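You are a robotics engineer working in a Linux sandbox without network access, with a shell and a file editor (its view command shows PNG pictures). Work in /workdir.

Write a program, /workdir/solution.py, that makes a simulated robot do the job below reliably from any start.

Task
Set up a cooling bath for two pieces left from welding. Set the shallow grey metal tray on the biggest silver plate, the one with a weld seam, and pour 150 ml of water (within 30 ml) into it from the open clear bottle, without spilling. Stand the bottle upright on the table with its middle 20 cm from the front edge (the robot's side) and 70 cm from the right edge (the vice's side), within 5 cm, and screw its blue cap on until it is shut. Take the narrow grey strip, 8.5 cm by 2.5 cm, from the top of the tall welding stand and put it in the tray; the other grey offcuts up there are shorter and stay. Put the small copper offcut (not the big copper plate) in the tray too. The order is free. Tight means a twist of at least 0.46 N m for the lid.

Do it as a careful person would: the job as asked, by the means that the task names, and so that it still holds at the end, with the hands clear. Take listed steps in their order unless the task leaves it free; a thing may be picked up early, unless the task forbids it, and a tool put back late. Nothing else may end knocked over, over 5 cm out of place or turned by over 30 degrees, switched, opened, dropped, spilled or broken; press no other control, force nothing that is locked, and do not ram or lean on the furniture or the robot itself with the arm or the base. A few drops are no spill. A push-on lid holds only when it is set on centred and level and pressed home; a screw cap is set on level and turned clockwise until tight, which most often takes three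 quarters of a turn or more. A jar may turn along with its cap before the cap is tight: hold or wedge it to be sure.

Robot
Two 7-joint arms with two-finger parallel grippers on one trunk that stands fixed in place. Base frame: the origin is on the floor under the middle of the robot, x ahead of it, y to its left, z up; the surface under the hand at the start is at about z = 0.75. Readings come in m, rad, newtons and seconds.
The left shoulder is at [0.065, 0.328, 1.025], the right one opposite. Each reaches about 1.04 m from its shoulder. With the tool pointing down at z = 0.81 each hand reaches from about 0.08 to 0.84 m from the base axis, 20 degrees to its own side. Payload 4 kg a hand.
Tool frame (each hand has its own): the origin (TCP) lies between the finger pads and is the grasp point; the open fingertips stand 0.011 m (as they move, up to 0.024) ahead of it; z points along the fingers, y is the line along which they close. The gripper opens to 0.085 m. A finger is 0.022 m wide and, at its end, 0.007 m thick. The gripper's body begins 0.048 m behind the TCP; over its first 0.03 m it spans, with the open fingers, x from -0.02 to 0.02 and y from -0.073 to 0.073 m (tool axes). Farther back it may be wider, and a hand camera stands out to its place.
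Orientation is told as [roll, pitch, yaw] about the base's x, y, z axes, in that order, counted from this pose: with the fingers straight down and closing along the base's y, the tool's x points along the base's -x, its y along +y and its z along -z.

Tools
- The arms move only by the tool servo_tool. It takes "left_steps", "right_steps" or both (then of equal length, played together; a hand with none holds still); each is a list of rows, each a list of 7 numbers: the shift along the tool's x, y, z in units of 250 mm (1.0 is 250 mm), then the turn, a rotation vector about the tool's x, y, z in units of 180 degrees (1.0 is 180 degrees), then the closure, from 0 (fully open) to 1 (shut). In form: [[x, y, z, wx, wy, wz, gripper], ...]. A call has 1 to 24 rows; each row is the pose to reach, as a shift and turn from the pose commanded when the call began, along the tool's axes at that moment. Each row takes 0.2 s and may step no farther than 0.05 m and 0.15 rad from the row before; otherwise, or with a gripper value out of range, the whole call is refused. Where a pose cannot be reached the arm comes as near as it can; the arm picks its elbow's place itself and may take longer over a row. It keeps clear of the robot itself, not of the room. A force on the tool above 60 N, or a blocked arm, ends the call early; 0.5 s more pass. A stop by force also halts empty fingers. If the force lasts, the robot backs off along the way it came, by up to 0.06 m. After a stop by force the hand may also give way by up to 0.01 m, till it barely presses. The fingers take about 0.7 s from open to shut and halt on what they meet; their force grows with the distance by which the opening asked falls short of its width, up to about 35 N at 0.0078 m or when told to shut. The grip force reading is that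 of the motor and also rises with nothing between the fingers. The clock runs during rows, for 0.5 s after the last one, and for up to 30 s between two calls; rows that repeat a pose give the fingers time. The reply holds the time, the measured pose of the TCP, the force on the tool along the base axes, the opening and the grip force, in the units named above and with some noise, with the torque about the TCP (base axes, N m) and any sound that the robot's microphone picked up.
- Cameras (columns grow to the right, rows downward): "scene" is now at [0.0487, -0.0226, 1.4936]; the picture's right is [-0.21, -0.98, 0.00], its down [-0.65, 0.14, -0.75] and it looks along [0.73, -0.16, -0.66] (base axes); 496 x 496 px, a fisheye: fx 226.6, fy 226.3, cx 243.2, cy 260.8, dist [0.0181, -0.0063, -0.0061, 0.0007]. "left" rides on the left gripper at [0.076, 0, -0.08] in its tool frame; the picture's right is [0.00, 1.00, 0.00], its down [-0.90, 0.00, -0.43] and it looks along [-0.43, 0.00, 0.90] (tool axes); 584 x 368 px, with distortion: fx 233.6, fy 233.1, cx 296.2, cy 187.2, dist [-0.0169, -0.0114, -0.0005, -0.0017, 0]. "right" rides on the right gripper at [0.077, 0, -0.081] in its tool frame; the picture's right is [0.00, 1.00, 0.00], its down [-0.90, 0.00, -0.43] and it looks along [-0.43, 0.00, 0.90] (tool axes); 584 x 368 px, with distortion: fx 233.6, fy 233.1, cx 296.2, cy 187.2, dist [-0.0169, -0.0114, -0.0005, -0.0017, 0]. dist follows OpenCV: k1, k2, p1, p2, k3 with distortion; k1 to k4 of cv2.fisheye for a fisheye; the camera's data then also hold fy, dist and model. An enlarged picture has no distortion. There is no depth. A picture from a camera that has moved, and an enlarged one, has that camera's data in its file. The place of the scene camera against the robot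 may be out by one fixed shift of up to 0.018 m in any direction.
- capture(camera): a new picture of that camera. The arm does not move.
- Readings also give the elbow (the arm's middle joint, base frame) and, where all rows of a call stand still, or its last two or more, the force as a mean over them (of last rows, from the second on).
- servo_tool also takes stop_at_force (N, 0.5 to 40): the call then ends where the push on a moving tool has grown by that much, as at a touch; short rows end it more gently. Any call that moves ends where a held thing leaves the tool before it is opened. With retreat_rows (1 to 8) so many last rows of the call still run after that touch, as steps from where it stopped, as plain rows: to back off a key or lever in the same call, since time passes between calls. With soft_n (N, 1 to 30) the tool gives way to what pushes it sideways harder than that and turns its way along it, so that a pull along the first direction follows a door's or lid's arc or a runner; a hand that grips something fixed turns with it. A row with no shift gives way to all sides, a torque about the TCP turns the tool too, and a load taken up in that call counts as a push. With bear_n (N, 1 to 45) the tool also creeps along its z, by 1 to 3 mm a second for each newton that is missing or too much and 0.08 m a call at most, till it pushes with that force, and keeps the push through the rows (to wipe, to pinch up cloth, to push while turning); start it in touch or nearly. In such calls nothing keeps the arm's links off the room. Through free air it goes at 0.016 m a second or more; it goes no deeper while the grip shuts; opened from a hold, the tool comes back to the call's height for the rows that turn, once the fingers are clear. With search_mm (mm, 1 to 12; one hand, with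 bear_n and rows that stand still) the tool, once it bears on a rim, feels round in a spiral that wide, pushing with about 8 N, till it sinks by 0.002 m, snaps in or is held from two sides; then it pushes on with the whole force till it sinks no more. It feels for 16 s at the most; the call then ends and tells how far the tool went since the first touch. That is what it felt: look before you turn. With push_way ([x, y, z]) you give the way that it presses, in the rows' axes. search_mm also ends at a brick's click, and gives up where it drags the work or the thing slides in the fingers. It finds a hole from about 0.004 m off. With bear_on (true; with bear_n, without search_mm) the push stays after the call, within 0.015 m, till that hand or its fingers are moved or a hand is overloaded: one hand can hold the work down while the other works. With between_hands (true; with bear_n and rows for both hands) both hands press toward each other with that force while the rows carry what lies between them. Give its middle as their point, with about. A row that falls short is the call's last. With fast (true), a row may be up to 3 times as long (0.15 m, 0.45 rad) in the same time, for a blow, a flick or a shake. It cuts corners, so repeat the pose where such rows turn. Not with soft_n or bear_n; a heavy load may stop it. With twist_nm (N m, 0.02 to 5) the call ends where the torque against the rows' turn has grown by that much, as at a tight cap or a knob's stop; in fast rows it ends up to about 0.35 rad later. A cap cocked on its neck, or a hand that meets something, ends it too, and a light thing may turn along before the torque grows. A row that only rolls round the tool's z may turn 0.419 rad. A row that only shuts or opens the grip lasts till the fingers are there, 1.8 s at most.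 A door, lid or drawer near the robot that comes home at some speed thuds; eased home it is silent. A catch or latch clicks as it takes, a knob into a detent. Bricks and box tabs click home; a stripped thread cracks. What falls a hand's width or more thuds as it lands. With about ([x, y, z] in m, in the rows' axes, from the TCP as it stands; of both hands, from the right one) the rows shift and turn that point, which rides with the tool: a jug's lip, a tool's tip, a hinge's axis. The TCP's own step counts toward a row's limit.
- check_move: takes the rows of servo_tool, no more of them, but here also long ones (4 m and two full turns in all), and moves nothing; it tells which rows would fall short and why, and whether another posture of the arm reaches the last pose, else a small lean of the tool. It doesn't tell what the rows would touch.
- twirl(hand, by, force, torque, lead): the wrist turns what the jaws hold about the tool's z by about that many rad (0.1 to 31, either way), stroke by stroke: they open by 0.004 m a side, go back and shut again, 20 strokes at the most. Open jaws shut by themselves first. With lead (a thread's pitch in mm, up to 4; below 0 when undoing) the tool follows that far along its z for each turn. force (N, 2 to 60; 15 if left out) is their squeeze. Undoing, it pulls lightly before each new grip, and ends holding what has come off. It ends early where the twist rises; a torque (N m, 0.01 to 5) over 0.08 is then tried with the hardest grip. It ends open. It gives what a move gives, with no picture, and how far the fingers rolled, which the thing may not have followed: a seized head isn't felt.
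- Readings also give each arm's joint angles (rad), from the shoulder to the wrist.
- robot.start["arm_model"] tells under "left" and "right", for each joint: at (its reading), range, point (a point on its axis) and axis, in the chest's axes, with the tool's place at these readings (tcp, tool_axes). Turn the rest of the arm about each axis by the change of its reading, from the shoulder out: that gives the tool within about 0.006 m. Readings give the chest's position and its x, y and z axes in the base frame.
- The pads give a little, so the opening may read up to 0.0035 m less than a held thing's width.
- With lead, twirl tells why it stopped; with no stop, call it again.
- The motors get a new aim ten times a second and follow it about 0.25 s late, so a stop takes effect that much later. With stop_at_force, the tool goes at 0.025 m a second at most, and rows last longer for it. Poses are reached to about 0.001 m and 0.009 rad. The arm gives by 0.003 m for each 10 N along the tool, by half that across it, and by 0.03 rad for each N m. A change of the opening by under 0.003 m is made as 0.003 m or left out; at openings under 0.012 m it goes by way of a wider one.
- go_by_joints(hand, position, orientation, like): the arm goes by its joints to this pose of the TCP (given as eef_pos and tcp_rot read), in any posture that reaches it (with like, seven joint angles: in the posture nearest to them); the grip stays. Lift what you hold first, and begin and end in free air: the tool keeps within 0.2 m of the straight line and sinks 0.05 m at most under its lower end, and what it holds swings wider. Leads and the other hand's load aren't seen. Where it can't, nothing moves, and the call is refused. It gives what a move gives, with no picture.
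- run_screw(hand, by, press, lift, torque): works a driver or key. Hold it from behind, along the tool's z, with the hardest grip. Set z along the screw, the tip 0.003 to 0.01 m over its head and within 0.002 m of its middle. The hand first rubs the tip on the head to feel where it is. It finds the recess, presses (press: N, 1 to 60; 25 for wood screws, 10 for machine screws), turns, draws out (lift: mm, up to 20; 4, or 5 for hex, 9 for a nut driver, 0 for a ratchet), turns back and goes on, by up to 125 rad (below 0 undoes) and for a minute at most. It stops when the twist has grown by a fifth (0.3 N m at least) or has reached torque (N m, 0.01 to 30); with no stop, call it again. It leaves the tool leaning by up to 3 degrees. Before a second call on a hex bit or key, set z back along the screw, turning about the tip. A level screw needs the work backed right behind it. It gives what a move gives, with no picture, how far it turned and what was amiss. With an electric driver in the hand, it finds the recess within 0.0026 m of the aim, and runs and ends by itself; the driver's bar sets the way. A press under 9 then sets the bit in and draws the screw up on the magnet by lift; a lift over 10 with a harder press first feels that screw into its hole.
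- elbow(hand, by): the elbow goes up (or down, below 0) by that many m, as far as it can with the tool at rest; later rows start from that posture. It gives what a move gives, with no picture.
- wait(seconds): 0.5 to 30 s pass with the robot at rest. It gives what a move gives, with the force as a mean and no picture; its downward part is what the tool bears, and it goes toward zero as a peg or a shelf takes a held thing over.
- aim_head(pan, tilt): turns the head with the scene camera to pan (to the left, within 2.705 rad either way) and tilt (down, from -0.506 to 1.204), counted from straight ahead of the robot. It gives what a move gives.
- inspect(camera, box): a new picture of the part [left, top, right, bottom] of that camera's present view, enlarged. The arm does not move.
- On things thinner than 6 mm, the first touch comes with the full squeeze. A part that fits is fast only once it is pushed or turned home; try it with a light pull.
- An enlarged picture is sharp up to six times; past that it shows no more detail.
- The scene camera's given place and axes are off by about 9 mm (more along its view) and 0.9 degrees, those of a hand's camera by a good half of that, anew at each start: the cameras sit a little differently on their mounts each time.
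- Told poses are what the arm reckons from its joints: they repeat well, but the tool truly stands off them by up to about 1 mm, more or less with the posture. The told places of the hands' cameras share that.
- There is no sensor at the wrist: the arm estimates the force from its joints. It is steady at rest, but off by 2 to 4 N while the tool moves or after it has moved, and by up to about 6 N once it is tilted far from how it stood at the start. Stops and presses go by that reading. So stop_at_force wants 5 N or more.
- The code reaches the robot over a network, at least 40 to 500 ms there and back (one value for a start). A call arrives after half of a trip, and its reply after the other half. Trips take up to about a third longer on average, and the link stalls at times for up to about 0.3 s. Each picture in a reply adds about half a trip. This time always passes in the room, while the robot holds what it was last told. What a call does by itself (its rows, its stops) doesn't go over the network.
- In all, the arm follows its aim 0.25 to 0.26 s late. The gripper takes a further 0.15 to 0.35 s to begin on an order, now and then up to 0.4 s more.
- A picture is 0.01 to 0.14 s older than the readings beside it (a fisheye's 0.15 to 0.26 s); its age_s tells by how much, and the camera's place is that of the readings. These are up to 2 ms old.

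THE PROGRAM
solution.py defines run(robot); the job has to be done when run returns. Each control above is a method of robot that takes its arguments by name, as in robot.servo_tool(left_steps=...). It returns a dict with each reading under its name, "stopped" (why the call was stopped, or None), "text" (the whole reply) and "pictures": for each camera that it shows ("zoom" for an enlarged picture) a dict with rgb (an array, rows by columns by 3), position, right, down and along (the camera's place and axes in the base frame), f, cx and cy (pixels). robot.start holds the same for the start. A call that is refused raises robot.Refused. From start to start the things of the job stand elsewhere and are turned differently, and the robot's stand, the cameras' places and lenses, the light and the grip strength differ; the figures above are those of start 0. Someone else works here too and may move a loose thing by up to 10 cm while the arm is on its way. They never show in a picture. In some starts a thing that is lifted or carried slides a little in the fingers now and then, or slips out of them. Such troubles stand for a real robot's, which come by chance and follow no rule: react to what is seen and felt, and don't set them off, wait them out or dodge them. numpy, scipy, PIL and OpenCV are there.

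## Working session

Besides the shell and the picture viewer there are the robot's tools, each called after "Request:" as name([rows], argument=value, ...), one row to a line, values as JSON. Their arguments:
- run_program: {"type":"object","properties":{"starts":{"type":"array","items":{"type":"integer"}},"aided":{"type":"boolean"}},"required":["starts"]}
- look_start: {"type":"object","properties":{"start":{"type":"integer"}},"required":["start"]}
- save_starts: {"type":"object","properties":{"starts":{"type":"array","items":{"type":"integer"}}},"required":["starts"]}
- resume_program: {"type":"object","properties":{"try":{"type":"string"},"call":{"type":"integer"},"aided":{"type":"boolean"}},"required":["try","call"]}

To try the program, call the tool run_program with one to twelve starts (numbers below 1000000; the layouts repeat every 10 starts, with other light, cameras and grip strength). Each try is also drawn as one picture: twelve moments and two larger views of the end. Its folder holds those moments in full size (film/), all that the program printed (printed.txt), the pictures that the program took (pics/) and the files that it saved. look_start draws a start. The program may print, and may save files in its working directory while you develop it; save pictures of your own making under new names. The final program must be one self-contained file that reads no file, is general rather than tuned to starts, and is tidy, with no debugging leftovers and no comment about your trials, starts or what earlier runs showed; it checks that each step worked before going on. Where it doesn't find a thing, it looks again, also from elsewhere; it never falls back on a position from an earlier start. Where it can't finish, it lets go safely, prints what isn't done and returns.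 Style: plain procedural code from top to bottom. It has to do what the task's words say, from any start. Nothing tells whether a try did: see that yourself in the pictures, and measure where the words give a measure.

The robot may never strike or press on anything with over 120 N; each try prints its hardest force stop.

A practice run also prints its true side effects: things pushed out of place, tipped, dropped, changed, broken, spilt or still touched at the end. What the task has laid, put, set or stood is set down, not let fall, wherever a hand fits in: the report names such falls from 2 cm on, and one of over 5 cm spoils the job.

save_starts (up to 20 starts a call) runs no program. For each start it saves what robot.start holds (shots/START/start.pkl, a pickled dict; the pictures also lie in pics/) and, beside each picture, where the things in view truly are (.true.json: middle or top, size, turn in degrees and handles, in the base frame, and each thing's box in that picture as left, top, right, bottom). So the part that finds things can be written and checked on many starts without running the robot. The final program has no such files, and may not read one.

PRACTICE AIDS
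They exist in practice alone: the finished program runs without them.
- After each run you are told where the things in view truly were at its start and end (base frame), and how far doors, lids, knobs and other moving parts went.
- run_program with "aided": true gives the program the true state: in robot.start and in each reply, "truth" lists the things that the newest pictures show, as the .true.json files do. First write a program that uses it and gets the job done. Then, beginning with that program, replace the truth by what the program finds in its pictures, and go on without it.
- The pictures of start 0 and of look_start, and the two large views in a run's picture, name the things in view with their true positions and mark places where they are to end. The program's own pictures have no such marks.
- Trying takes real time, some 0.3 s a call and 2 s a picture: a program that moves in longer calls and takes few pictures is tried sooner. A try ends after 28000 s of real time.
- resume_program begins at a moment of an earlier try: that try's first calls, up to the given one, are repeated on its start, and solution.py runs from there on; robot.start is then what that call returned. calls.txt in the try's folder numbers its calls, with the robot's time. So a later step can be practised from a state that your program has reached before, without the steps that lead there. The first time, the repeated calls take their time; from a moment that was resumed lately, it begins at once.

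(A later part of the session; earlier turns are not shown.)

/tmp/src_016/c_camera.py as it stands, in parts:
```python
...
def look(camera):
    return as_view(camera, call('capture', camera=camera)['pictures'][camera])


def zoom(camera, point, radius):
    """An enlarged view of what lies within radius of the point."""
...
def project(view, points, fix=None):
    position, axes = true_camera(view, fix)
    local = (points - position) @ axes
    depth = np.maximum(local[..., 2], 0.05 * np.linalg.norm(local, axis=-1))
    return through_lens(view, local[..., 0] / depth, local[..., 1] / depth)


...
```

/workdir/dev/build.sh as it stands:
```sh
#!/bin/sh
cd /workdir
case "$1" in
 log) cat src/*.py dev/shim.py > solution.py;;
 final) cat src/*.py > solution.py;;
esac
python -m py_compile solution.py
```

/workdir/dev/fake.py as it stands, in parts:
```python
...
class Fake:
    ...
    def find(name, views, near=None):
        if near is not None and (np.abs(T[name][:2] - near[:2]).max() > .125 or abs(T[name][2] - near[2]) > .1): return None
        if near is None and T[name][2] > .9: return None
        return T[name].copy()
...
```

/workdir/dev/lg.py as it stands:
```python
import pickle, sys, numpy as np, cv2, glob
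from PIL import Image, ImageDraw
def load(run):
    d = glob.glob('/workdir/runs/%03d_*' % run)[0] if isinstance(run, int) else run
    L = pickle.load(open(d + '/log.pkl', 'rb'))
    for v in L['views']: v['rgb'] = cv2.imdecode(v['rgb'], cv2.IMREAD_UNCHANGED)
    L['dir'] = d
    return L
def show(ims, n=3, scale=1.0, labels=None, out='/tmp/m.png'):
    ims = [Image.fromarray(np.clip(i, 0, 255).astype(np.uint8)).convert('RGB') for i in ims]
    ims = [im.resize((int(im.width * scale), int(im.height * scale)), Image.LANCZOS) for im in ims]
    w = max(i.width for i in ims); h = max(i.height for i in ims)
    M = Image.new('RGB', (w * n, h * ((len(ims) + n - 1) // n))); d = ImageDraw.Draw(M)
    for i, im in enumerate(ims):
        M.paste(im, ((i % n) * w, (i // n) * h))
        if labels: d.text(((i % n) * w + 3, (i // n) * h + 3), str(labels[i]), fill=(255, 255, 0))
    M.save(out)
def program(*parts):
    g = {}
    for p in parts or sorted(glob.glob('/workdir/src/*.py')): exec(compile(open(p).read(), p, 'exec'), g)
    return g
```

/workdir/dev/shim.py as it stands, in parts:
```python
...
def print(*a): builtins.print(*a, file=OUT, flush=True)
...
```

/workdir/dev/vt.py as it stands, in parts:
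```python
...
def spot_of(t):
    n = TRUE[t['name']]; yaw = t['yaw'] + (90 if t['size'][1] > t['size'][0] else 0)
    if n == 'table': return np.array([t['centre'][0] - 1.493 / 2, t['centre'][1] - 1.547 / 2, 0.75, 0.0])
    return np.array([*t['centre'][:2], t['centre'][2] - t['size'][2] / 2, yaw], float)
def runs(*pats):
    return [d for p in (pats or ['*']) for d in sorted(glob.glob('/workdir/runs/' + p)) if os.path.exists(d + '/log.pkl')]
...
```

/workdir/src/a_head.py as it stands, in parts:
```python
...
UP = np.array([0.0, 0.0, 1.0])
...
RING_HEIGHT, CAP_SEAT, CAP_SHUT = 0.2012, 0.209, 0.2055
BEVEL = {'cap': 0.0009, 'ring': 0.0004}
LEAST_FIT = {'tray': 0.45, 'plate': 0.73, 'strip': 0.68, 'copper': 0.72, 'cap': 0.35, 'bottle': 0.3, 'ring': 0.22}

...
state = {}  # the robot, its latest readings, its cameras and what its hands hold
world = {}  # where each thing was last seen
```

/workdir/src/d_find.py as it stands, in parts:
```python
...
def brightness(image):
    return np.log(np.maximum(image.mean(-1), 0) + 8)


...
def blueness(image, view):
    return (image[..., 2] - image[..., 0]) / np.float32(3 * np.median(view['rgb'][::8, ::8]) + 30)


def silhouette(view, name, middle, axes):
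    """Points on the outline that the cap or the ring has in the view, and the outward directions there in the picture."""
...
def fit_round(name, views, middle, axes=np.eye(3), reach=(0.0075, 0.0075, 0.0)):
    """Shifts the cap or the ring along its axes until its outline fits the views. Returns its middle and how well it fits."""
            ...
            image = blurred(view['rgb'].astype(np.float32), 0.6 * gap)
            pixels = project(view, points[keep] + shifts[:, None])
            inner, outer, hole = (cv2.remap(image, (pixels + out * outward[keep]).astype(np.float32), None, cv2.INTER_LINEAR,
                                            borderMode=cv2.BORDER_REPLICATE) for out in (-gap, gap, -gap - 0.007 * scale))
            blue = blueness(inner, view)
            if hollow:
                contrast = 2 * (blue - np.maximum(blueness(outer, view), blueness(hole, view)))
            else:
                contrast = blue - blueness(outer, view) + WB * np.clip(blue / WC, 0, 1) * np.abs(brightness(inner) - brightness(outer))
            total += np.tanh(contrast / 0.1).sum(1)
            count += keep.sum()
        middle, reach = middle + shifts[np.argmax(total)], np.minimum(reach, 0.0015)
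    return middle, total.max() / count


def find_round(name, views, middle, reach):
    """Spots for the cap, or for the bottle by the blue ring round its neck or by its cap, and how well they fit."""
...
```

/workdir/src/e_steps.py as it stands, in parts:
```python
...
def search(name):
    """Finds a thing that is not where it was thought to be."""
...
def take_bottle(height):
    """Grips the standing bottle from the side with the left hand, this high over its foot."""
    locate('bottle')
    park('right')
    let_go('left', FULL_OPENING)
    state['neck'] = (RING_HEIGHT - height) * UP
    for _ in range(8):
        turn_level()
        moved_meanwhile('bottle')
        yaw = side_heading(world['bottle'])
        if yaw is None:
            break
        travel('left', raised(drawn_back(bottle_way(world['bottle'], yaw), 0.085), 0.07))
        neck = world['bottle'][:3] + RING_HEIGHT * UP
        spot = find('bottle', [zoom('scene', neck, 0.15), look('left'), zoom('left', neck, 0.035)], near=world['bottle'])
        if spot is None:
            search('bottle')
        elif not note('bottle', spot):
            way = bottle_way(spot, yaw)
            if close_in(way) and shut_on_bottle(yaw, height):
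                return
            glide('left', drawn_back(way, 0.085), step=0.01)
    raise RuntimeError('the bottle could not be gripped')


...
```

```bash
cd /workdir; python - <<'E'
p='src/d_find.py'; s=open(p).read()
s=s.replace("""                contrast = blue - blueness(outer, view) + WB * np.clip(blue / WC, 0, 1) * np.abs(brightness(inner) - brightness(outer))
""","""                step_in_light = np.abs(brightness(inner) - brightness(outer))
                contrast = blue - blueness(outer, view) + np.clip(1.5 * blue, 0, 0.15) * step_in_light
""")
open(p,'w').write(s)
E
export OMP_NUM_THREADS=1; (python dev/replay.py bottle,cap '016*' > /tmp/r1.txt &  python dev/replay.py bottle,cap '018*' > /tmp/r2.txt; wait); cat /tmp/r1.txt /tmp/r2.txt
```

```text
016_start20 #0b/lrs 0.78(-0.01) e1.8 #3c/lrs 0.88(0.18) e1.9 #6b/s 0.71(0.06) e1.0 #9b/s 0.71(0.06) e1.0 #12b/s 0.72(0.06) e1.0 #14b/s 0.71(0.07) e1.0 #17b/s 0.71(0.07) e1.0 #20b/s 0.69(0.03) e1.0 #23b/s 0.71(0.07) e1.0 #24b/sll 0.55(0.15) e1.9 #25b/s 0.72(0.06) e1.0 #26b/s 0.72(0.03) e1.0 #27b/s 0.72(0.08) e1.0 #28c/rr 0.67(0.06) e1.4 #29b/s 0.63(0.05) e1.6
016_start21 #0b/lrs 0.81(0.12) e2.2 #3c/lrs 0.85(0.18) e3.1 #6b/s 0.73(0.05) e2.2 #9b/s 0.73(0.04) e2.2 #12b/s 0.73(0.05) e2.2 #14b/s 0.73(0.05) e2.2 #17b/s 0.73(0.04) e2.2 #20b/s 0.73(0.05) e2.2 #23b/s 0.73(0.05) e2.2 #24b/sll 0.71(0.14) e1.9 #25b/s 0.73(0.06) e2.1 #26b/s 0.73(0.04) e2.1 #27b/s 0.73(0.05) e2.1 #28c/s 0.70(0.07) e3.9 #29c/rr 0.71(0.04) e3.5 #30b/s 0.63(0.08) e3.1
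016_start22 #0b/lrs 0.79(0.01) e2.0 #3c/lrs 0.90(0.17) e2.6 #6b/s 0.71(0.08) e2.3 #9b/s 0.71(0.08) e2.3 #12b/s 0.71(0.08) e2.1 #15b/s 0.69(0.07) e2.1 #18b/s 0.70(0.08) e2.5 #21b/s 0.70(0.08) e2.3 #24b/s 0.71(0.09) e2.3 #25b/sll 0.65(0.11) e1.6 #26b/s 0.71(0.08) e2.0 #27b/s 0.71(0.08) e2.0 #28b/s 0.71(0.07) e2.0
016_start23 #0b/lrs 0.81(-0.04) e0.9 #3c/lrs 0.80(0.21) e1.4 #6b/s 0.71(0.02) e0.6 #9b/s 0.71(0.02) e0.6 #12b/s 0.71(0.02) e0.6 #15b/s 0.70(0.01) e0.6 #19b/s 0.70(0.06) e0.6 #22b/s 0.70(0.02) e0.3 #23b/sll 0.62(0.06) e1.6 #24b/s 0.72(0.02) e0.3 #25b/s 0.71(0.02) e0.3 #26b/s 0.72(0.02) e0.3 #27c/s 0.70(0.07) e1.3 #28c/rr 0.66(0.05) e1.9 #29b/s 0.62(0.08) e2.0
018_start30 #0b/lrs 0.68(0.13) e1.5 #3c/lrs 0.84(0.18) e1.6 #5b/s 0.71(0.09) e1.8 #6b/sll 0.38(0.12) e8.6 #7b/s 0.72(0.09) e1.6 #8b/s 0.72(0.09) e1.6 #9b/s 0.72(0.09) e1.6
018_start31 #0b/lrs 0.78(0.00) e1.2 #3c/lrs 0.82(0.19) e0.8 #5b/s 0.72(0.05) e0.4 #6b/sll 0.69(0.12) e1.1 #7b/s 0.73(0.06) e0.4 #8b/s 0.73(0.06) e0.4 #9b/s 0.73(0.06) e0.4
018_start32 #0b/lrs 0.78(0.01) e1.2 #3c/lrs 0.86(0.20) e1.4 #5b/s 0.71(0.08) e1.7 #6b/sll 0.68(0.10) e0.4 #7b/s 0.73(0.08) e1.7 #8b/s 0.73(0.08) e1.7 #9b/s 0.73(0.08) e1.7
018_start33 #0b/lrs 0.75(-0.03) e1.8 #3c/lrs 0.80(0.18) e2.4 #5b/s 0.71(0.07) e1.0 #6b/sll 0.55(0.08) e2.4 #7b/s 0.72(0.02) e0.9 #8b/s 0.72(0.02) e0.9 #9b/s 0.72(0.08) e0.9
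018_start34 #0b/lrs 0.80(0.01) e1.1 #3c/lrs 0.89(0.21) e1.4 #5b/s 0.73(0.03) e0.5 #6b/sll 0.67(0.04) e1.1 #7b/s 0.74(0.03) e0.3 #8b/s 0.74(0.02) e0.3 #9b/s 0.74(0.01) e0.3 #10b/s 0.73(0.06) e0.4
018_start35 #0b/lrs 0.76(-0.06) e0.5 #3c/lrs 0.89(0.19) e0.2 #5b/s 0.59(0.05) e1.5 #6b/sll 0.35(0.06) e8.9 #7b/s 0.70(0.03) e0.6 #8b/s 0.71(0.05) e0.6 #9b/s 0.71(0.04) e0.6
018_start36 #0b/lrs 0.84(-0.02) e1.0 #3c/lrs 0.89(0.19) e2.0 #5b/s 0.70(-0.01) e1.2 #6b/sll 0.72(-0.01) e1.3 #7b/s 0.73(0.02) e1.2 #8b/s 0.73(0.01) e1.2 #9b/s 0.73(0.00) e1.2
018_start37 #0b/lrs 0.82(0.06) e1.4 #3c/lrs 0.90(0.19) e1.9 #5b/s 0.70(0.09) e1.5 #6b/sll 0.69(0.09) e1.1 #7b/s 0.73(0.09) e1.6 #8b/s 0.73(0.08) e1.6 #9b/s 0.73(0.09) e1.6
018_start38 #0b/lrs 0.79(0.02) e0.3 #3c/lrs 0.88(0.18) e0.7 #5b/s 0.72(0.03) e0.3 #6b/sll 0.60(0.08) e1.0 #7b/s 0.73(0.08) e0.3 #8b/s 0.73(0.03) e0.1 #9b/s 0.73(0.07) e0.1
018_start39 #0b/lrs 0.80(0.12) e1.9 #3c/lrs 0.89(0.19) e2.1 #5b/s 0.69(0.05) e1.4 #6b/sll 0.63(0.06) e2.1 #7b/s 0.73(0.08) e1.4 #8b/s 0.73(0.07) e1.4 #9b/s 0.73(0.08) e1.4
```

```bash
cd /workdir; cat dev/fake.py | head -150
```

```text
"""Kinematic stand-in for the robot: tests planning and control flow with true places."""
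import sys, json, pickle, time, traceback, numpy as np
sys.path.insert(0, '/workdir/dev')
from scipy.spatial.transform import Rotation as Rot
from lg import program
NAMES = {'sample tray': 'tray', 'welded sample plate': 'plate', 'water bottle': 'bottle', 'run-off strip': 'strip', 'copper offcut': 'copper', 'lid': 'cap', 'welding table': 'table'}
def layout(n):
    T = {}
    for c in ('scene', 'left', 'right'):
        for t in json.load(open('/workdir/shots/%d/pics/000_%s.true.json' % (n, c)))['things']:
            if t['name'] in NAMES:
                T[NAMES[t['name']]] = np.array([*t['centre'][:2], t['centre'][2] - t['size'][2] / 2, t['yaw'] + (90 if t['size'][1] > t['size'][0] else 0)], float)
    T['table'] = np.array([T['table'][0] - 1.493 / 2, T['table'][1] - 1.547 / 2, .75, 0])
    T.setdefault('cap', T['table'] + [.22, .58, 0, 0]); T.setdefault('strip', T['table'] + [.422, 1.197, .41, 0])
    return T
class Fake:
    class Refused(Exception): pass
    def __init__(s, g, n, T, verbose):
        s.g, s.T, s.v = g, T, verbose; s.start = pickle.load(open('/workdir/shots/%d/start.pkl' % n, 'rb')); s.t = 0; s.n = 0
        s.P = {h: np.array(s.start[h + '_eef_pos']) for h in g['HANDS']}
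        s.R = {h: Rot.from_euler('xyz', s.start[h + '_tcp_rot']).as_matrix() @ g['FINGERS_DOWN'] for h in g['HANDS']}
        s.w = {h: .085 for h in g['HANDS']}; s.held = {h: None for h in g['HANDS']}; s.notes = []; s.level = s.full = .079 + .003 * n; s.events = {}; s.rows = {}
    def reply(s, stopped=None):
        r = {'stopped': stopped, 'text': '', 'clock': s.t, 'pictures': {}}; s.n += 1
        for h in s.P:
            r[h + '_eef_pos'] = s.P[h].copy(); r[h + '_tcp_rot'] = Rot.from_matrix(s.R[h] @ s.g['FINGERS_DOWN']).as_euler('xyz'); r[h + '_grip_width'] = s.w[h]
            r[h + '_force'] = [0, 0, 0]; r[h + '_joint angles'] = [0] * 7
            a = s.R[h]; way = np.r_[s.P[h], np.degrees(np.arctan2(a[0, 1], -a[1, 1])), np.degrees(np.arctan2(a[2, 0], -a[2, 2]))]
            r[h + '_elbow'] = s.g['arm_joints'](h, way[None])[0][0]
        return r
    def floor(s, p, skip=()):
        z = 1.16 if p[2] > 1.15 and p[0] > s.T['table'][0] + .35 and 1.17 < p[1] - s.T['table'][1] < 1.345 else .75
        for n, top in (('plate', .006), ('tray', .003)):
            if n in skip: continue
            o = p[:3] - s.T[n][:3]; L, W, _ = s.g['SIZE'][n]
            if abs(o @ s.g['heading'](s.T[n][3])) < L / 2 and abs(o @ s.g['heading'](s.T[n][3] + 90)) < W / 2: z = max(z, s.T[n][2] + top)
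        return z
    def yaw(s, h): return np.degrees(np.arctan2(s.R[h][0, 1], -s.R[h][1, 1]))
    def ride(s, h):
        for n, (o, y) in (s.held[h] or {}).items():
            s.T[n] = np.r_[s.P[h] + s.R[h] @ o, s.yaw(h) + y]
    def servo_tool(s, left_steps=None, right_steps=None, stop_at_force=None, **k):
        for h, rows in (('left', left_steps), ('right', right_steps)):
            if rows is None: continue
            assert 1 <= len(rows) <= 24
            P0, R0 = s.P[h].copy(), s.R[h].copy(); s.t += .7
            for r in rows:
                P, R = P0 + R0 @ np.array(r[:3]) * .25, R0 @ Rot.from_rotvec(np.array(r[3:6]) * np.pi).as_matrix()
                assert np.linalg.norm(P - s.P[h]) <= .05 and Rot.from_matrix(R.T @ s.R[h]).magnitude() <= .15, 'row too long'
                s.P[h], s.R[h] = P, R; s.t += .2; s.ride(h); s.grip(h, .085 * (1 - r[6]))
                if s.held[h]:
                    n = next(iter(s.held[h])); s.rows[n] = s.rows.get(n, 0) + 1
                    if n == 'bottle':
                        tilt = np.degrees(np.arccos(np.clip((R @ s.axis)[2], -1, 1))); kept = .058 + (90 - tilt) * .0054
                        if kept < s.level:
                            s.level = kept; lip = s.T['bottle'][:3] + R @ s.axis * .218
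                            if s.g['apart'](lip, s.T['tray']) > .045: s.notes.append('spill')
                    if s.events.get(n) == s.rows[n]:
                        if n == 'bottle':
                            turn = Rot.from_rotvec([0, .07, 0]).as_matrix(); o, y = s.held[h][n]; s.held[h][n] = (turn @ (o - .021 * s.axis), y); s.axis = turn @ s.axis; s.ride(h)
                        else:
                            z = s.T[n][2]; fall = z - s.floor(s.T[n][:3] + [0, 0, .02], (n,))
                            if fall > .05 and n in ('strip', 'copper') and s.g['apart'](s.T[n], s.T['tray']) < .07: s.notes.append('high fall')
                            for m in s.held[h]: s.T[m][2] -= fall
                            s.held[h] = None; s.w[h] = 0; return s.reply('the held thing left the tool')
                tip = P + R[:, 2] * s.g['tip_reach'](s.w[h]) - .011 * abs(R[2, 0]) * np.array([0, 0, 1])
                sink = s.floor(tip + [0, 0, .02], ('tray',) if 'tray' in (s.held[h] or {}) else ()) - tip[2]
                if s.held[h]:
                    n = next(iter(s.held[h]))
                    if abs(R[2, 1]) < .1:
                        f = s.floor(s.T[n][:3] + [0, 0, .02], (n,))
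                        if n == 'cap' and s.g['apart'](s.T['cap'], s.T['bottle']) < .01: f = .75 + .209
                        sink = max(sink, f - s.T[n][2])
                if sink > 1e-4:
                    s.P[h] = s.P[h] + [0, 0, sink]; s.ride(h)
                    if not stop_at_force and sink > .001 and 'bear_n' not in k: s.notes.append('crash %s' % np.round(P, 3))
                    return s.reply('force')
        return s.reply()
    def grip(s, h, w):
        if s.held[h] and w > s.w[h] + .002:
            for n in s.held[h]:
                if n != 'cap' and abs(s.T[n][2] - s.floor(s.T[n][:3] + [0, 0, .01], (n, 'tray') if n in ('tray', 'bottle') else ())) > .008: s.notes.append('dropped ' + n)
            s.held[h] = None
        if s.held[h]: return
        if w < s.w[h]:
            for n, width, near, dz in (('strip', .026, .035, .02), ('copper', .026, .02, .02), ('cap', .0373, .01, .025), ('tray', .003, .085, .034), ('bottle', .078, .01, .095), ('bottle', .078, .01, .118)):
                if w < width <= s.w[h] and s.g['apart'](s.P[h], s.T[n]) < near + .012 * (n in ('strip', 'copper')) and abs(s.P[h][2] - s.T[n][2] - dz) < .012:
                    names = [n] + [m for m in ('strip', 'copper') if n == 'tray' and s.g['apart'](s.T[m], s.T['tray']) < .06] + ['cap'] * bool(n == 'bottle' and s.T['cap'][2] > .9)
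                    s.held[h] = {m: (s.R[h].T @ (s.T[m][:3] - s.P[h]), s.T[m][3] - s.yaw(h)) for m in names}; w = width
                    if n == 'bottle': s.axis = s.R[h][2].copy()
                    break
        s.w[h] = w
    def go_by_joints(s, hand, position, orientation, like=None):
        s.P[hand] = np.array(position); s.R[hand] = Rot.from_euler('xyz', orientation).as_matrix() @ s.g['FINGERS_DOWN']; s.t += 9; return s.reply()
    def capture(s, camera):
        return {'pictures': {camera: s.start['pictures'][camera]}}
    def inspect(s, camera, box):
        p = dict(s.start['pictures'][camera]); p.pop('dist'); return {'pictures': {'zoom': p}}
    def twirl(s, **k):
        s.held['left']['cap'] = (s.R['left'].T @ (s.T['cap'][:3] - s.P['left']), 0); s.held['right'] = None; s.w['right'] = .055; s.t += 30; r = s.reply('the twist at the wrist rose to the torque asked for'); r['fingers rolled'] = 3.9; return r
    def wait(s, seconds): s.t += seconds; return s.reply()
    def aim_head(s, **k): return s.reply()
    def elbow(s, **k): return s.reply()
def trial(n, move=None, verbose=False, events={}, late=None):
    g = program(); T = layout(n)
    if move and not late: move(T)
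    robot = Fake(g, n, T, verbose); said = []; robot.events = events
    def find(name, views, near=None):
        if near is not None and (np.abs(T[name][:2] - near[:2]).max() > .125 or abs(T[name][2] - near[2]) > .1): return None
        if near is None and T[name][2] > .9: return None
        return T[name].copy()
    g.update(calibrate=lambda v: (0, 0), table_corner=lambda *a: T['table'].copy(), find=find,
             fit_round=lambda n, v, near, *a: (T['bottle'][:3] + (robot.R['left'] @ robot.axis if a else g['UP']) * .2012, .6),
             water_line=lambda v, f, a, levels: .2 + .5 * np.exp(-((levels - robot.level) / .001) ** 2), print=lambda *a: said.append(' '.join(map(str, a))))
    steps = []
    for name in ('make_room', 'set_tray_down', 'lay_in_tray', 'search', 'stand_bottle', 'let_go_safely', 'look_closely'):
        def wrapper(*a, f=g[name], name=name, **k):
            if name == 'look_closely':
                if late and a[1] == late and not said.count(''): said.append(''); move(T)
                return f(*a, **k)
            steps.append(name[:8] + ''.join(' ' + x[0] for x in a if isinstance(x, str)))
            if name == 'let_go_safely':
                tb = traceback.extract_tb(sys.exc_info()[2]); steps.append(repr(sys.exc_info()[1]) + ' ' + '>'.join('%s:%d' % (f.name, f.lineno) for f in tb[1:] if f.name != 'wrapper'))
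            return f(*a, **k)
        g[name] = wrapper
    t = time.time(); g['run'](robot)
    ap = g['apart']; goal = T['table'] + [.2, .7, 0, 0]; ml = (robot.full - robot.level) * 4657
    ok = ap(T['tray'], T['plate']) < .02 and ap(T['strip'], T['tray']) < .06 and ap(T['copper'], T['tray']) < .06 and ap(T['bottle'], goal) < .04 and ap(T['cap'], T['bottle']) < .005 and abs(ml - 150) < 20
    return ok and not robot.notes and not any(said), '%d calls %d s cpu %.0f ml %.0f off %.3f %s %s %s' % (robot.n, robot.t, time.time() - t, ml, ap(T['bottle'], goal), ','.join(steps)[:900], robot.notes[:3], [x for x in said if x])
def shifter(seed):
    def move(T):
        r = np.random.default_rng(seed); g = program('/workdir/src/a_head.py', '/workdir/src/b_motion.py')
        name = ['tray', 'bottle', 'copper', 'cap', 'plate'][seed % 5]; rad = dict(tray=.1, bottle=.04, copper=.033, cap=.02, plate=.095)
        for _ in range(200):
            a = r.uniform(0, 360); p = T[name] + np.r_[g['heading'](a) * r.uniform(.05, .1), r.uniform(-20, 20)]; c = p - T['table']
            if all(g['apart'](p, T[m]) > rad[m] + rad[name] for m in rad if m != name) and c[0] > rad[name] and not (c[0] > .32 - rad[name] and c[1] < .545 + rad[name]) and c[0] < .57 - rad[name] and not (c[0] > .345 - rad[name] and c[1] > 1.165 - rad[name]) and c[1] < 1.28 - rad[name]:
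                T[name] = p; break
    return move
KINDS = ['tray', 'bottle', 'copper', 'cap', 'plate']
def job(a):
    mode, n, seed = a
    if mode == 'plain': ok, text = trial(n)
    elif mode == 'shift': ok, text = trial(n, shifter(seed), late='cap' if seed % 5 == 3 else None); text = KINDS[seed % 5] + ' ' + text
    else:
        name = ['tray', 'bottle', 'copper', 'cap', 'strip'][seed % 5]; row = int(np.random.default_rng(seed).integers(4, dict(bottle=250, strip=70).get(name, 35)))
        ok, text = trial(n, events={name: row}); text = '%s@%d %s' % (name, row, text)
    return a, ok, text
if __name__ == '__main__':
    from multiprocessing import Pool
    jobs = [('plain', n, None) for n in range(10)] if len(sys.argv) < 2 else [(sys.argv[1], s // 5 % 10, s) for s in (range(int(sys.argv[2]), int(sys.argv[3])) if len(sys.argv) == 4 else eval(sys.argv[2]))]
```

```bash
cd /workdir; for s in 30 35; do grep -n "find#[5-7] \|truth" runs/018_start$s/log.txt | head -8; done; cat dev/vt.py
```

```text
33:   find#5 bottle [('s', 13)] [0.3554, -0.1897, 0.75, 0.0] err mm [-0.6 -1.7  0. ] yaw 0.0 cpu 0.1
35:   find#6 bottle [('s', 14), ('l', 15), ('l', 16)] [0.3539, -0.1799, 0.75, 0.0] err mm [-2.1  8.1  0. ] yaw 0.0 cpu 0.2
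37:   find#7 bottle [('s', 17)] [0.3554, -0.1894, 0.75, 0.0] err mm [-0.6 -1.4  0. ] yaw 0.0 cpu 0.1
45:   truth 107.2 bottle [0.354, -0.188, 0.89] 102.0 1
48:   truth 110.3 bottle [0.392, -0.271, 0.889] 116.0 0
52:   truth 111.8 bottle [0.392, -0.27, 0.891] 116.0 0
58:   truth 117.2 bottle [0.398, -0.268, 0.897] 116.0 14
64:   truth 122.3 bottle [0.406, -0.267, 0.896] 114.0 29
33:   find#5 bottle [('s', 13)] [0.4578, -0.0983, 0.75, 0.0] err mm [-1.2 -0.3  0. ] yaw 0.0 cpu 0.1
35:   find#6 bottle [('s', 14), ('l', 15), ('l', 16)] [0.4538, -0.091, 0.75, 0.0] err mm [-5.2  7.   0. ] yaw 0.0 cpu 0.2
37:   find#7 bottle [('s', 17)] [0.4593, -0.0985, 0.75, 0.0] err mm [ 0.3 -0.5  0. ] yaw 0.0 cpu 0.1
45:   truth 124.4 bottle [0.459, -0.099, 0.889] -99.0 0
48:   truth 129.1 bottle [0.504, -0.222, 0.891] -104.0 0
57:   truth 138.2 bottle [0.511, -0.222, 0.897] -104.0 15
63:   truth 145.2 bottle [0.518, -0.22, 0.896] -102.0 30
70:   truth 153.1 bottle [0.531, -0.217, 0.871] -93.0 60
import sys, glob, time; sys.path.insert(0, '/workdir/dev')
from lg import *
import os
g = program(*['/workdir/src/' + f for f in sorted(os.listdir('/workdir/src')) if f.endswith('.py')])
globals().update({k: v for k, v in g.items() if k not in ('load', 'show', 'run')})
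TRUE = {'sample tray': 'tray', 'welded sample plate': 'plate', 'water bottle': 'bottle', 'run-off strip': 'strip', 'copper offcut': 'copper', 'lid': 'cap', 'welding table': 'table'}
def spot_of(t):
    n = TRUE[t['name']]; yaw = t['yaw'] + (90 if t['size'][1] > t['size'][0] else 0)
    if n == 'table': return np.array([t['centre'][0] - 1.493 / 2, t['centre'][1] - 1.547 / 2, 0.75, 0.0])
    return np.array([*t['centre'][:2], t['centre'][2] - t['size'][2] / 2, yaw], float)
def runs(*pats):
    return [d for p in (pats or ['*']) for d in sorted(glob.glob('/workdir/runs/' + p)) if os.path.exists(d + '/log.pkl')]
def setup(d, fresh=False):
    L = load(d); world.clear(); state['mount fix'] = {c: np.zeros(6) for c in ('left', 'right', 'scene')}
    f = d + '/fix.pkl'
    if os.path.exists(f) and not fresh: state['mount fix'], L['holes'] = pickle.load(open(f, 'rb'))
    else:
        L['holes'] = calibrate(L['views'][:13]); pickle.dump((state['mount fix'], L['holes']), open(f, 'wb'))
    world['table'] = spot_of(L['views'][0]['truth']['table'])
    state['first views'] = L['views'][:13]; state['capped'] = False
    return L
```

```bash
cd /workdir; export OMP_NUM_THREADS=1; cat > /tmp/t.py <<'E'
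import sys; sys.path.insert(0,'/workdir/dev')
from vt import *
ims=[]
for d in runs('018_start30','018_start35','018_start33'):
    L=load(d); f=L['finds'][6]; world.update(f['world']); state['mount fix']=f['fix']; state['capped']=False
    t=spot_of(L['views'][16]['truth']['bottle']); ring=t[:3]+RING_HEIGHT*UP
    for i in (14,15,16):
        v=L['views'][i]; im=v['rgb'].copy()
        print(d[-2:],i,v['camera'],np.round(v['position']-ring,3), [np.round(x,4) for x in (fit_round('ring',[v],ring)[0]-ring,fit_round('ring',[v],ring)[1])])
        for p in project(v,silhouette(v,'ring',ring,np.eye(3))[0])[::3]: cv2.circle(im,tuple(int(round(x)) for x in p),1,(255,0,0),-1)
        if i>14: ims.append(im)
    print(np.round(f['near']-t,4), [(np.round(p-t,4)[:2],round(s,2)) for p,s in find_round('bottle',[L['views'][i] for i in (14,15,16)],f['near'],(.125,.125))])
show(ims,2)
E
python /tmp/t.py
```

```text
30 14 scene [-0.321  0.188  0.52 ] [array([-0.001 , -0.0018,  0.    ]), np.float64(0.7248)]
30 15 left [0.013 0.154 0.075] [array([-0.0018,  0.0073,  0.    ]), np.float64(0.6082)]
30 16 left [0.013 0.154 0.075] [array([-0.002,  0.008,  0.   ]), np.float64(0.6403)]
[-1.10e-03 -9.00e-04  0.00e+00 -1.02e+02] [(array([-0.0021,  0.0083]), np.float64(0.38)), (array([-0.0021,  0.0083]), np.float64(0.38)), (array([-0.0579, -0.0417]), np.float64(0.07)), (array([-0.0319, -0.0092]), np.float64(0.12)), (array([-0.0244, -0.0484]), np.float64(-0.01))]
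35 14 scene [-0.424  0.098  0.52 ] [array([ 0.    , -0.0008,  0.    ]), np.float64(0.7135)]
35 15 left [-0.041  0.151  0.075] [array([-0.0048,  0.0063,  0.    ]), np.float64(0.6172)]
35 16 left [-0.041  0.151  0.075] [array([-0.0052,  0.0073,  0.    ]), np.float64(0.6225)]
[-5.0e-04  2.0e-04  0.0e+00  9.9e+01] [(array([-0.0052,  0.0072]), np.float64(0.35)), (array([-0.0052,  0.0072]), np.float64(0.35)), (array([-0.0352,  0.0155]), np.float64(0.03)), (array([ 0.0983, -0.1143]), np.float64(0.06)), (array([ 0.098 , -0.0588]), np.float64(0.02))]
33 14 scene [-0.373  0.153  0.52 ] [array([-0.0005,  0.001 ,  0.    ]), np.float64(0.7314)]
33 15 left [0.013 0.158 0.076] [array([-0.002 ,  0.0038,  0.    ]), np.float64(0.5866)]
33 16 left [0.013 0.158 0.076] [array([-0.0022,  0.0048,  0.    ]), np.float64(0.6333)]
[-0.0e+00  1.8e-03  0.0e+00 -1.6e+01] [(array([-0.0018,  0.0016]), np.float64(0.55)), (array([-0.0018,  0.0016]), np.float64(0.55)), (array([-0.1115, -0.1277]), np.float64(-0.04)), (array([0.013 , 0.0311]), np.float64(0.02)), (array([-0.0855, -0.0892]), np.float64(0.08))]
```

View /tmp/m.png

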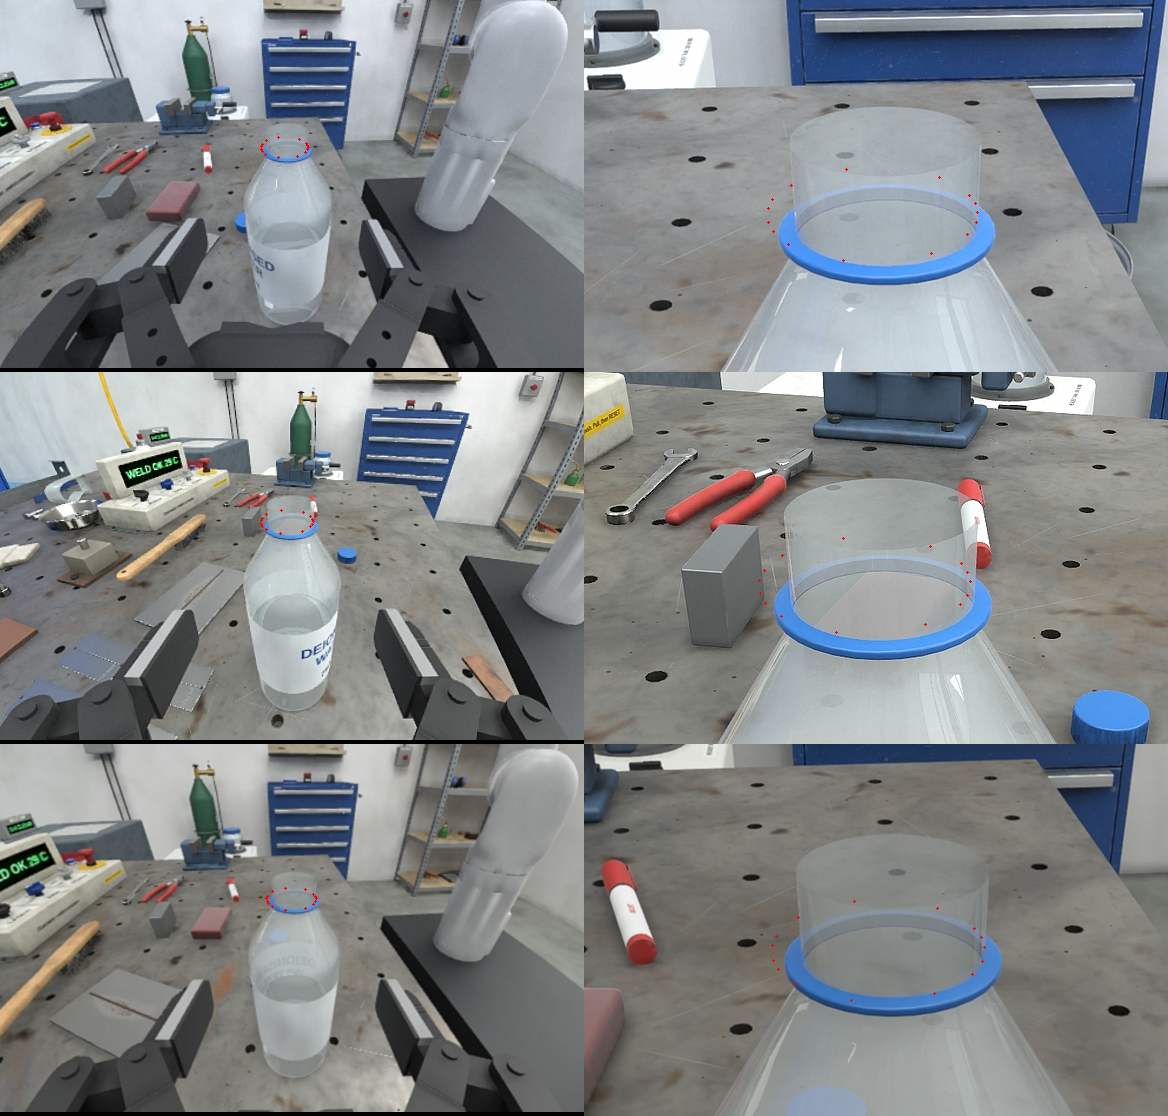

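```bash
cd /workdir; export OMP_NUM_THREADS=1; python - <<'E'
p='src/e_steps.py'; s=open(p).read()
s=s.replace("""        spot = find('bottle', [zoom('scene', neck, 0.15), look('left'), zoom('left', neck, 0.035)], near=world['bottle'])
        if spot is None:
            search('bottle')
""","""        spot = find('bottle', [zoom('scene', neck, 0.15)], near=world['bottle'])
        if spot is None:
            spot = find('bottle', [look('left'), zoom('left', neck, 0.035)], near=world['bottle'])
        if spot is None:
            search('bottle')
""")
open(p,'w').write(s)
p='src/a_head.py'; s=open(p).read()
s=s.replace("'ring': 0.22}","'ring': 0.3}")
open(p,'w').write(s)
E
tail -8 dev/fake.py; time python dev/fake.py | cut -c1-220
```

```text
    from multiprocessing import Pool
    jobs = [('plain', n, None) for n in range(10)] if len(sys.argv) < 2 else [(sys.argv[1], s // 5 % 10, s) for s in (range(int(sys.argv[2]), int(sys.argv[3])) if len(sys.argv) == 4 else eval(sys.argv[2]))]
    bad = 0
    with Pool(2) as p:
        for a, ok, text in p.imap(job, jobs):
            bad += not ok
            if not ok or len(jobs) <= 10 or 'let_go' in text: print(a, ok, text, flush=True)
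    print('bad', bad, 'of', len(jobs))
('plain', 0, None) True 136 calls 364 s cpu 3 ml 142 off 0.000 search s,lay_in_t l s,lay_in_t l c,set_tray r,stand_bo [] []
('plain', 1, None) True 134 calls 364 s cpu 2 ml 141 off 0.000 search s,lay_in_t l s,lay_in_t l c,set_tray r,stand_bo [] []
('plain', 2, None) True 136 calls 374 s cpu 3 ml 142 off 0.000 search s,lay_in_t l s,lay_in_t l c,set_tray r,stand_bo [] []
('plain', 3, None) True 134 calls 362 s cpu 4 ml 141 off 0.000 search s,lay_in_t l s,lay_in_t l c,set_tray r,stand_bo [] []
('plain', 4, None) True 136 calls 368 s cpu 3 ml 142 off 0.000 search s,lay_in_t l s,lay_in_t r c,set_tray r,stand_bo [] []
('plain', 5, None) True 134 calls 364 s cpu 4 ml 141 off 0.000 search s,lay_in_t l s,lay_in_t l c,set_tray r,stand_bo [] []
('plain', 6, None) True 136 calls 368 s cpu 5 ml 142 off 0.000 search s,lay_in_t l s,lay_in_t l c,set_tray r,stand_bo [] []
('plain', 7, None) True 135 calls 369 s cpu 3 ml 141 off 0.000 search s,lay_in_t l s,lay_in_t l c,set_tray r,stand_bo [] []
('plain', 8, None) True 134 calls 365 s cpu 2 ml 142 off 0.000 search s,lay_in_t l s,lay_in_t r c,set_tray r,stand_bo [] []
('plain', 9, None) True 134 calls 369 s cpu 4 ml 141 off 0.000 search s,lay_in_t l s,lay_in_t l c,set_tray r,stand_bo [] []
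bad 0 of 10
real	0m18.452s
user	0m33.689s
sys	0m0.413s
```

```bash
cd /workdir; sh dev/build.sh log
```

```text
(no output)
```

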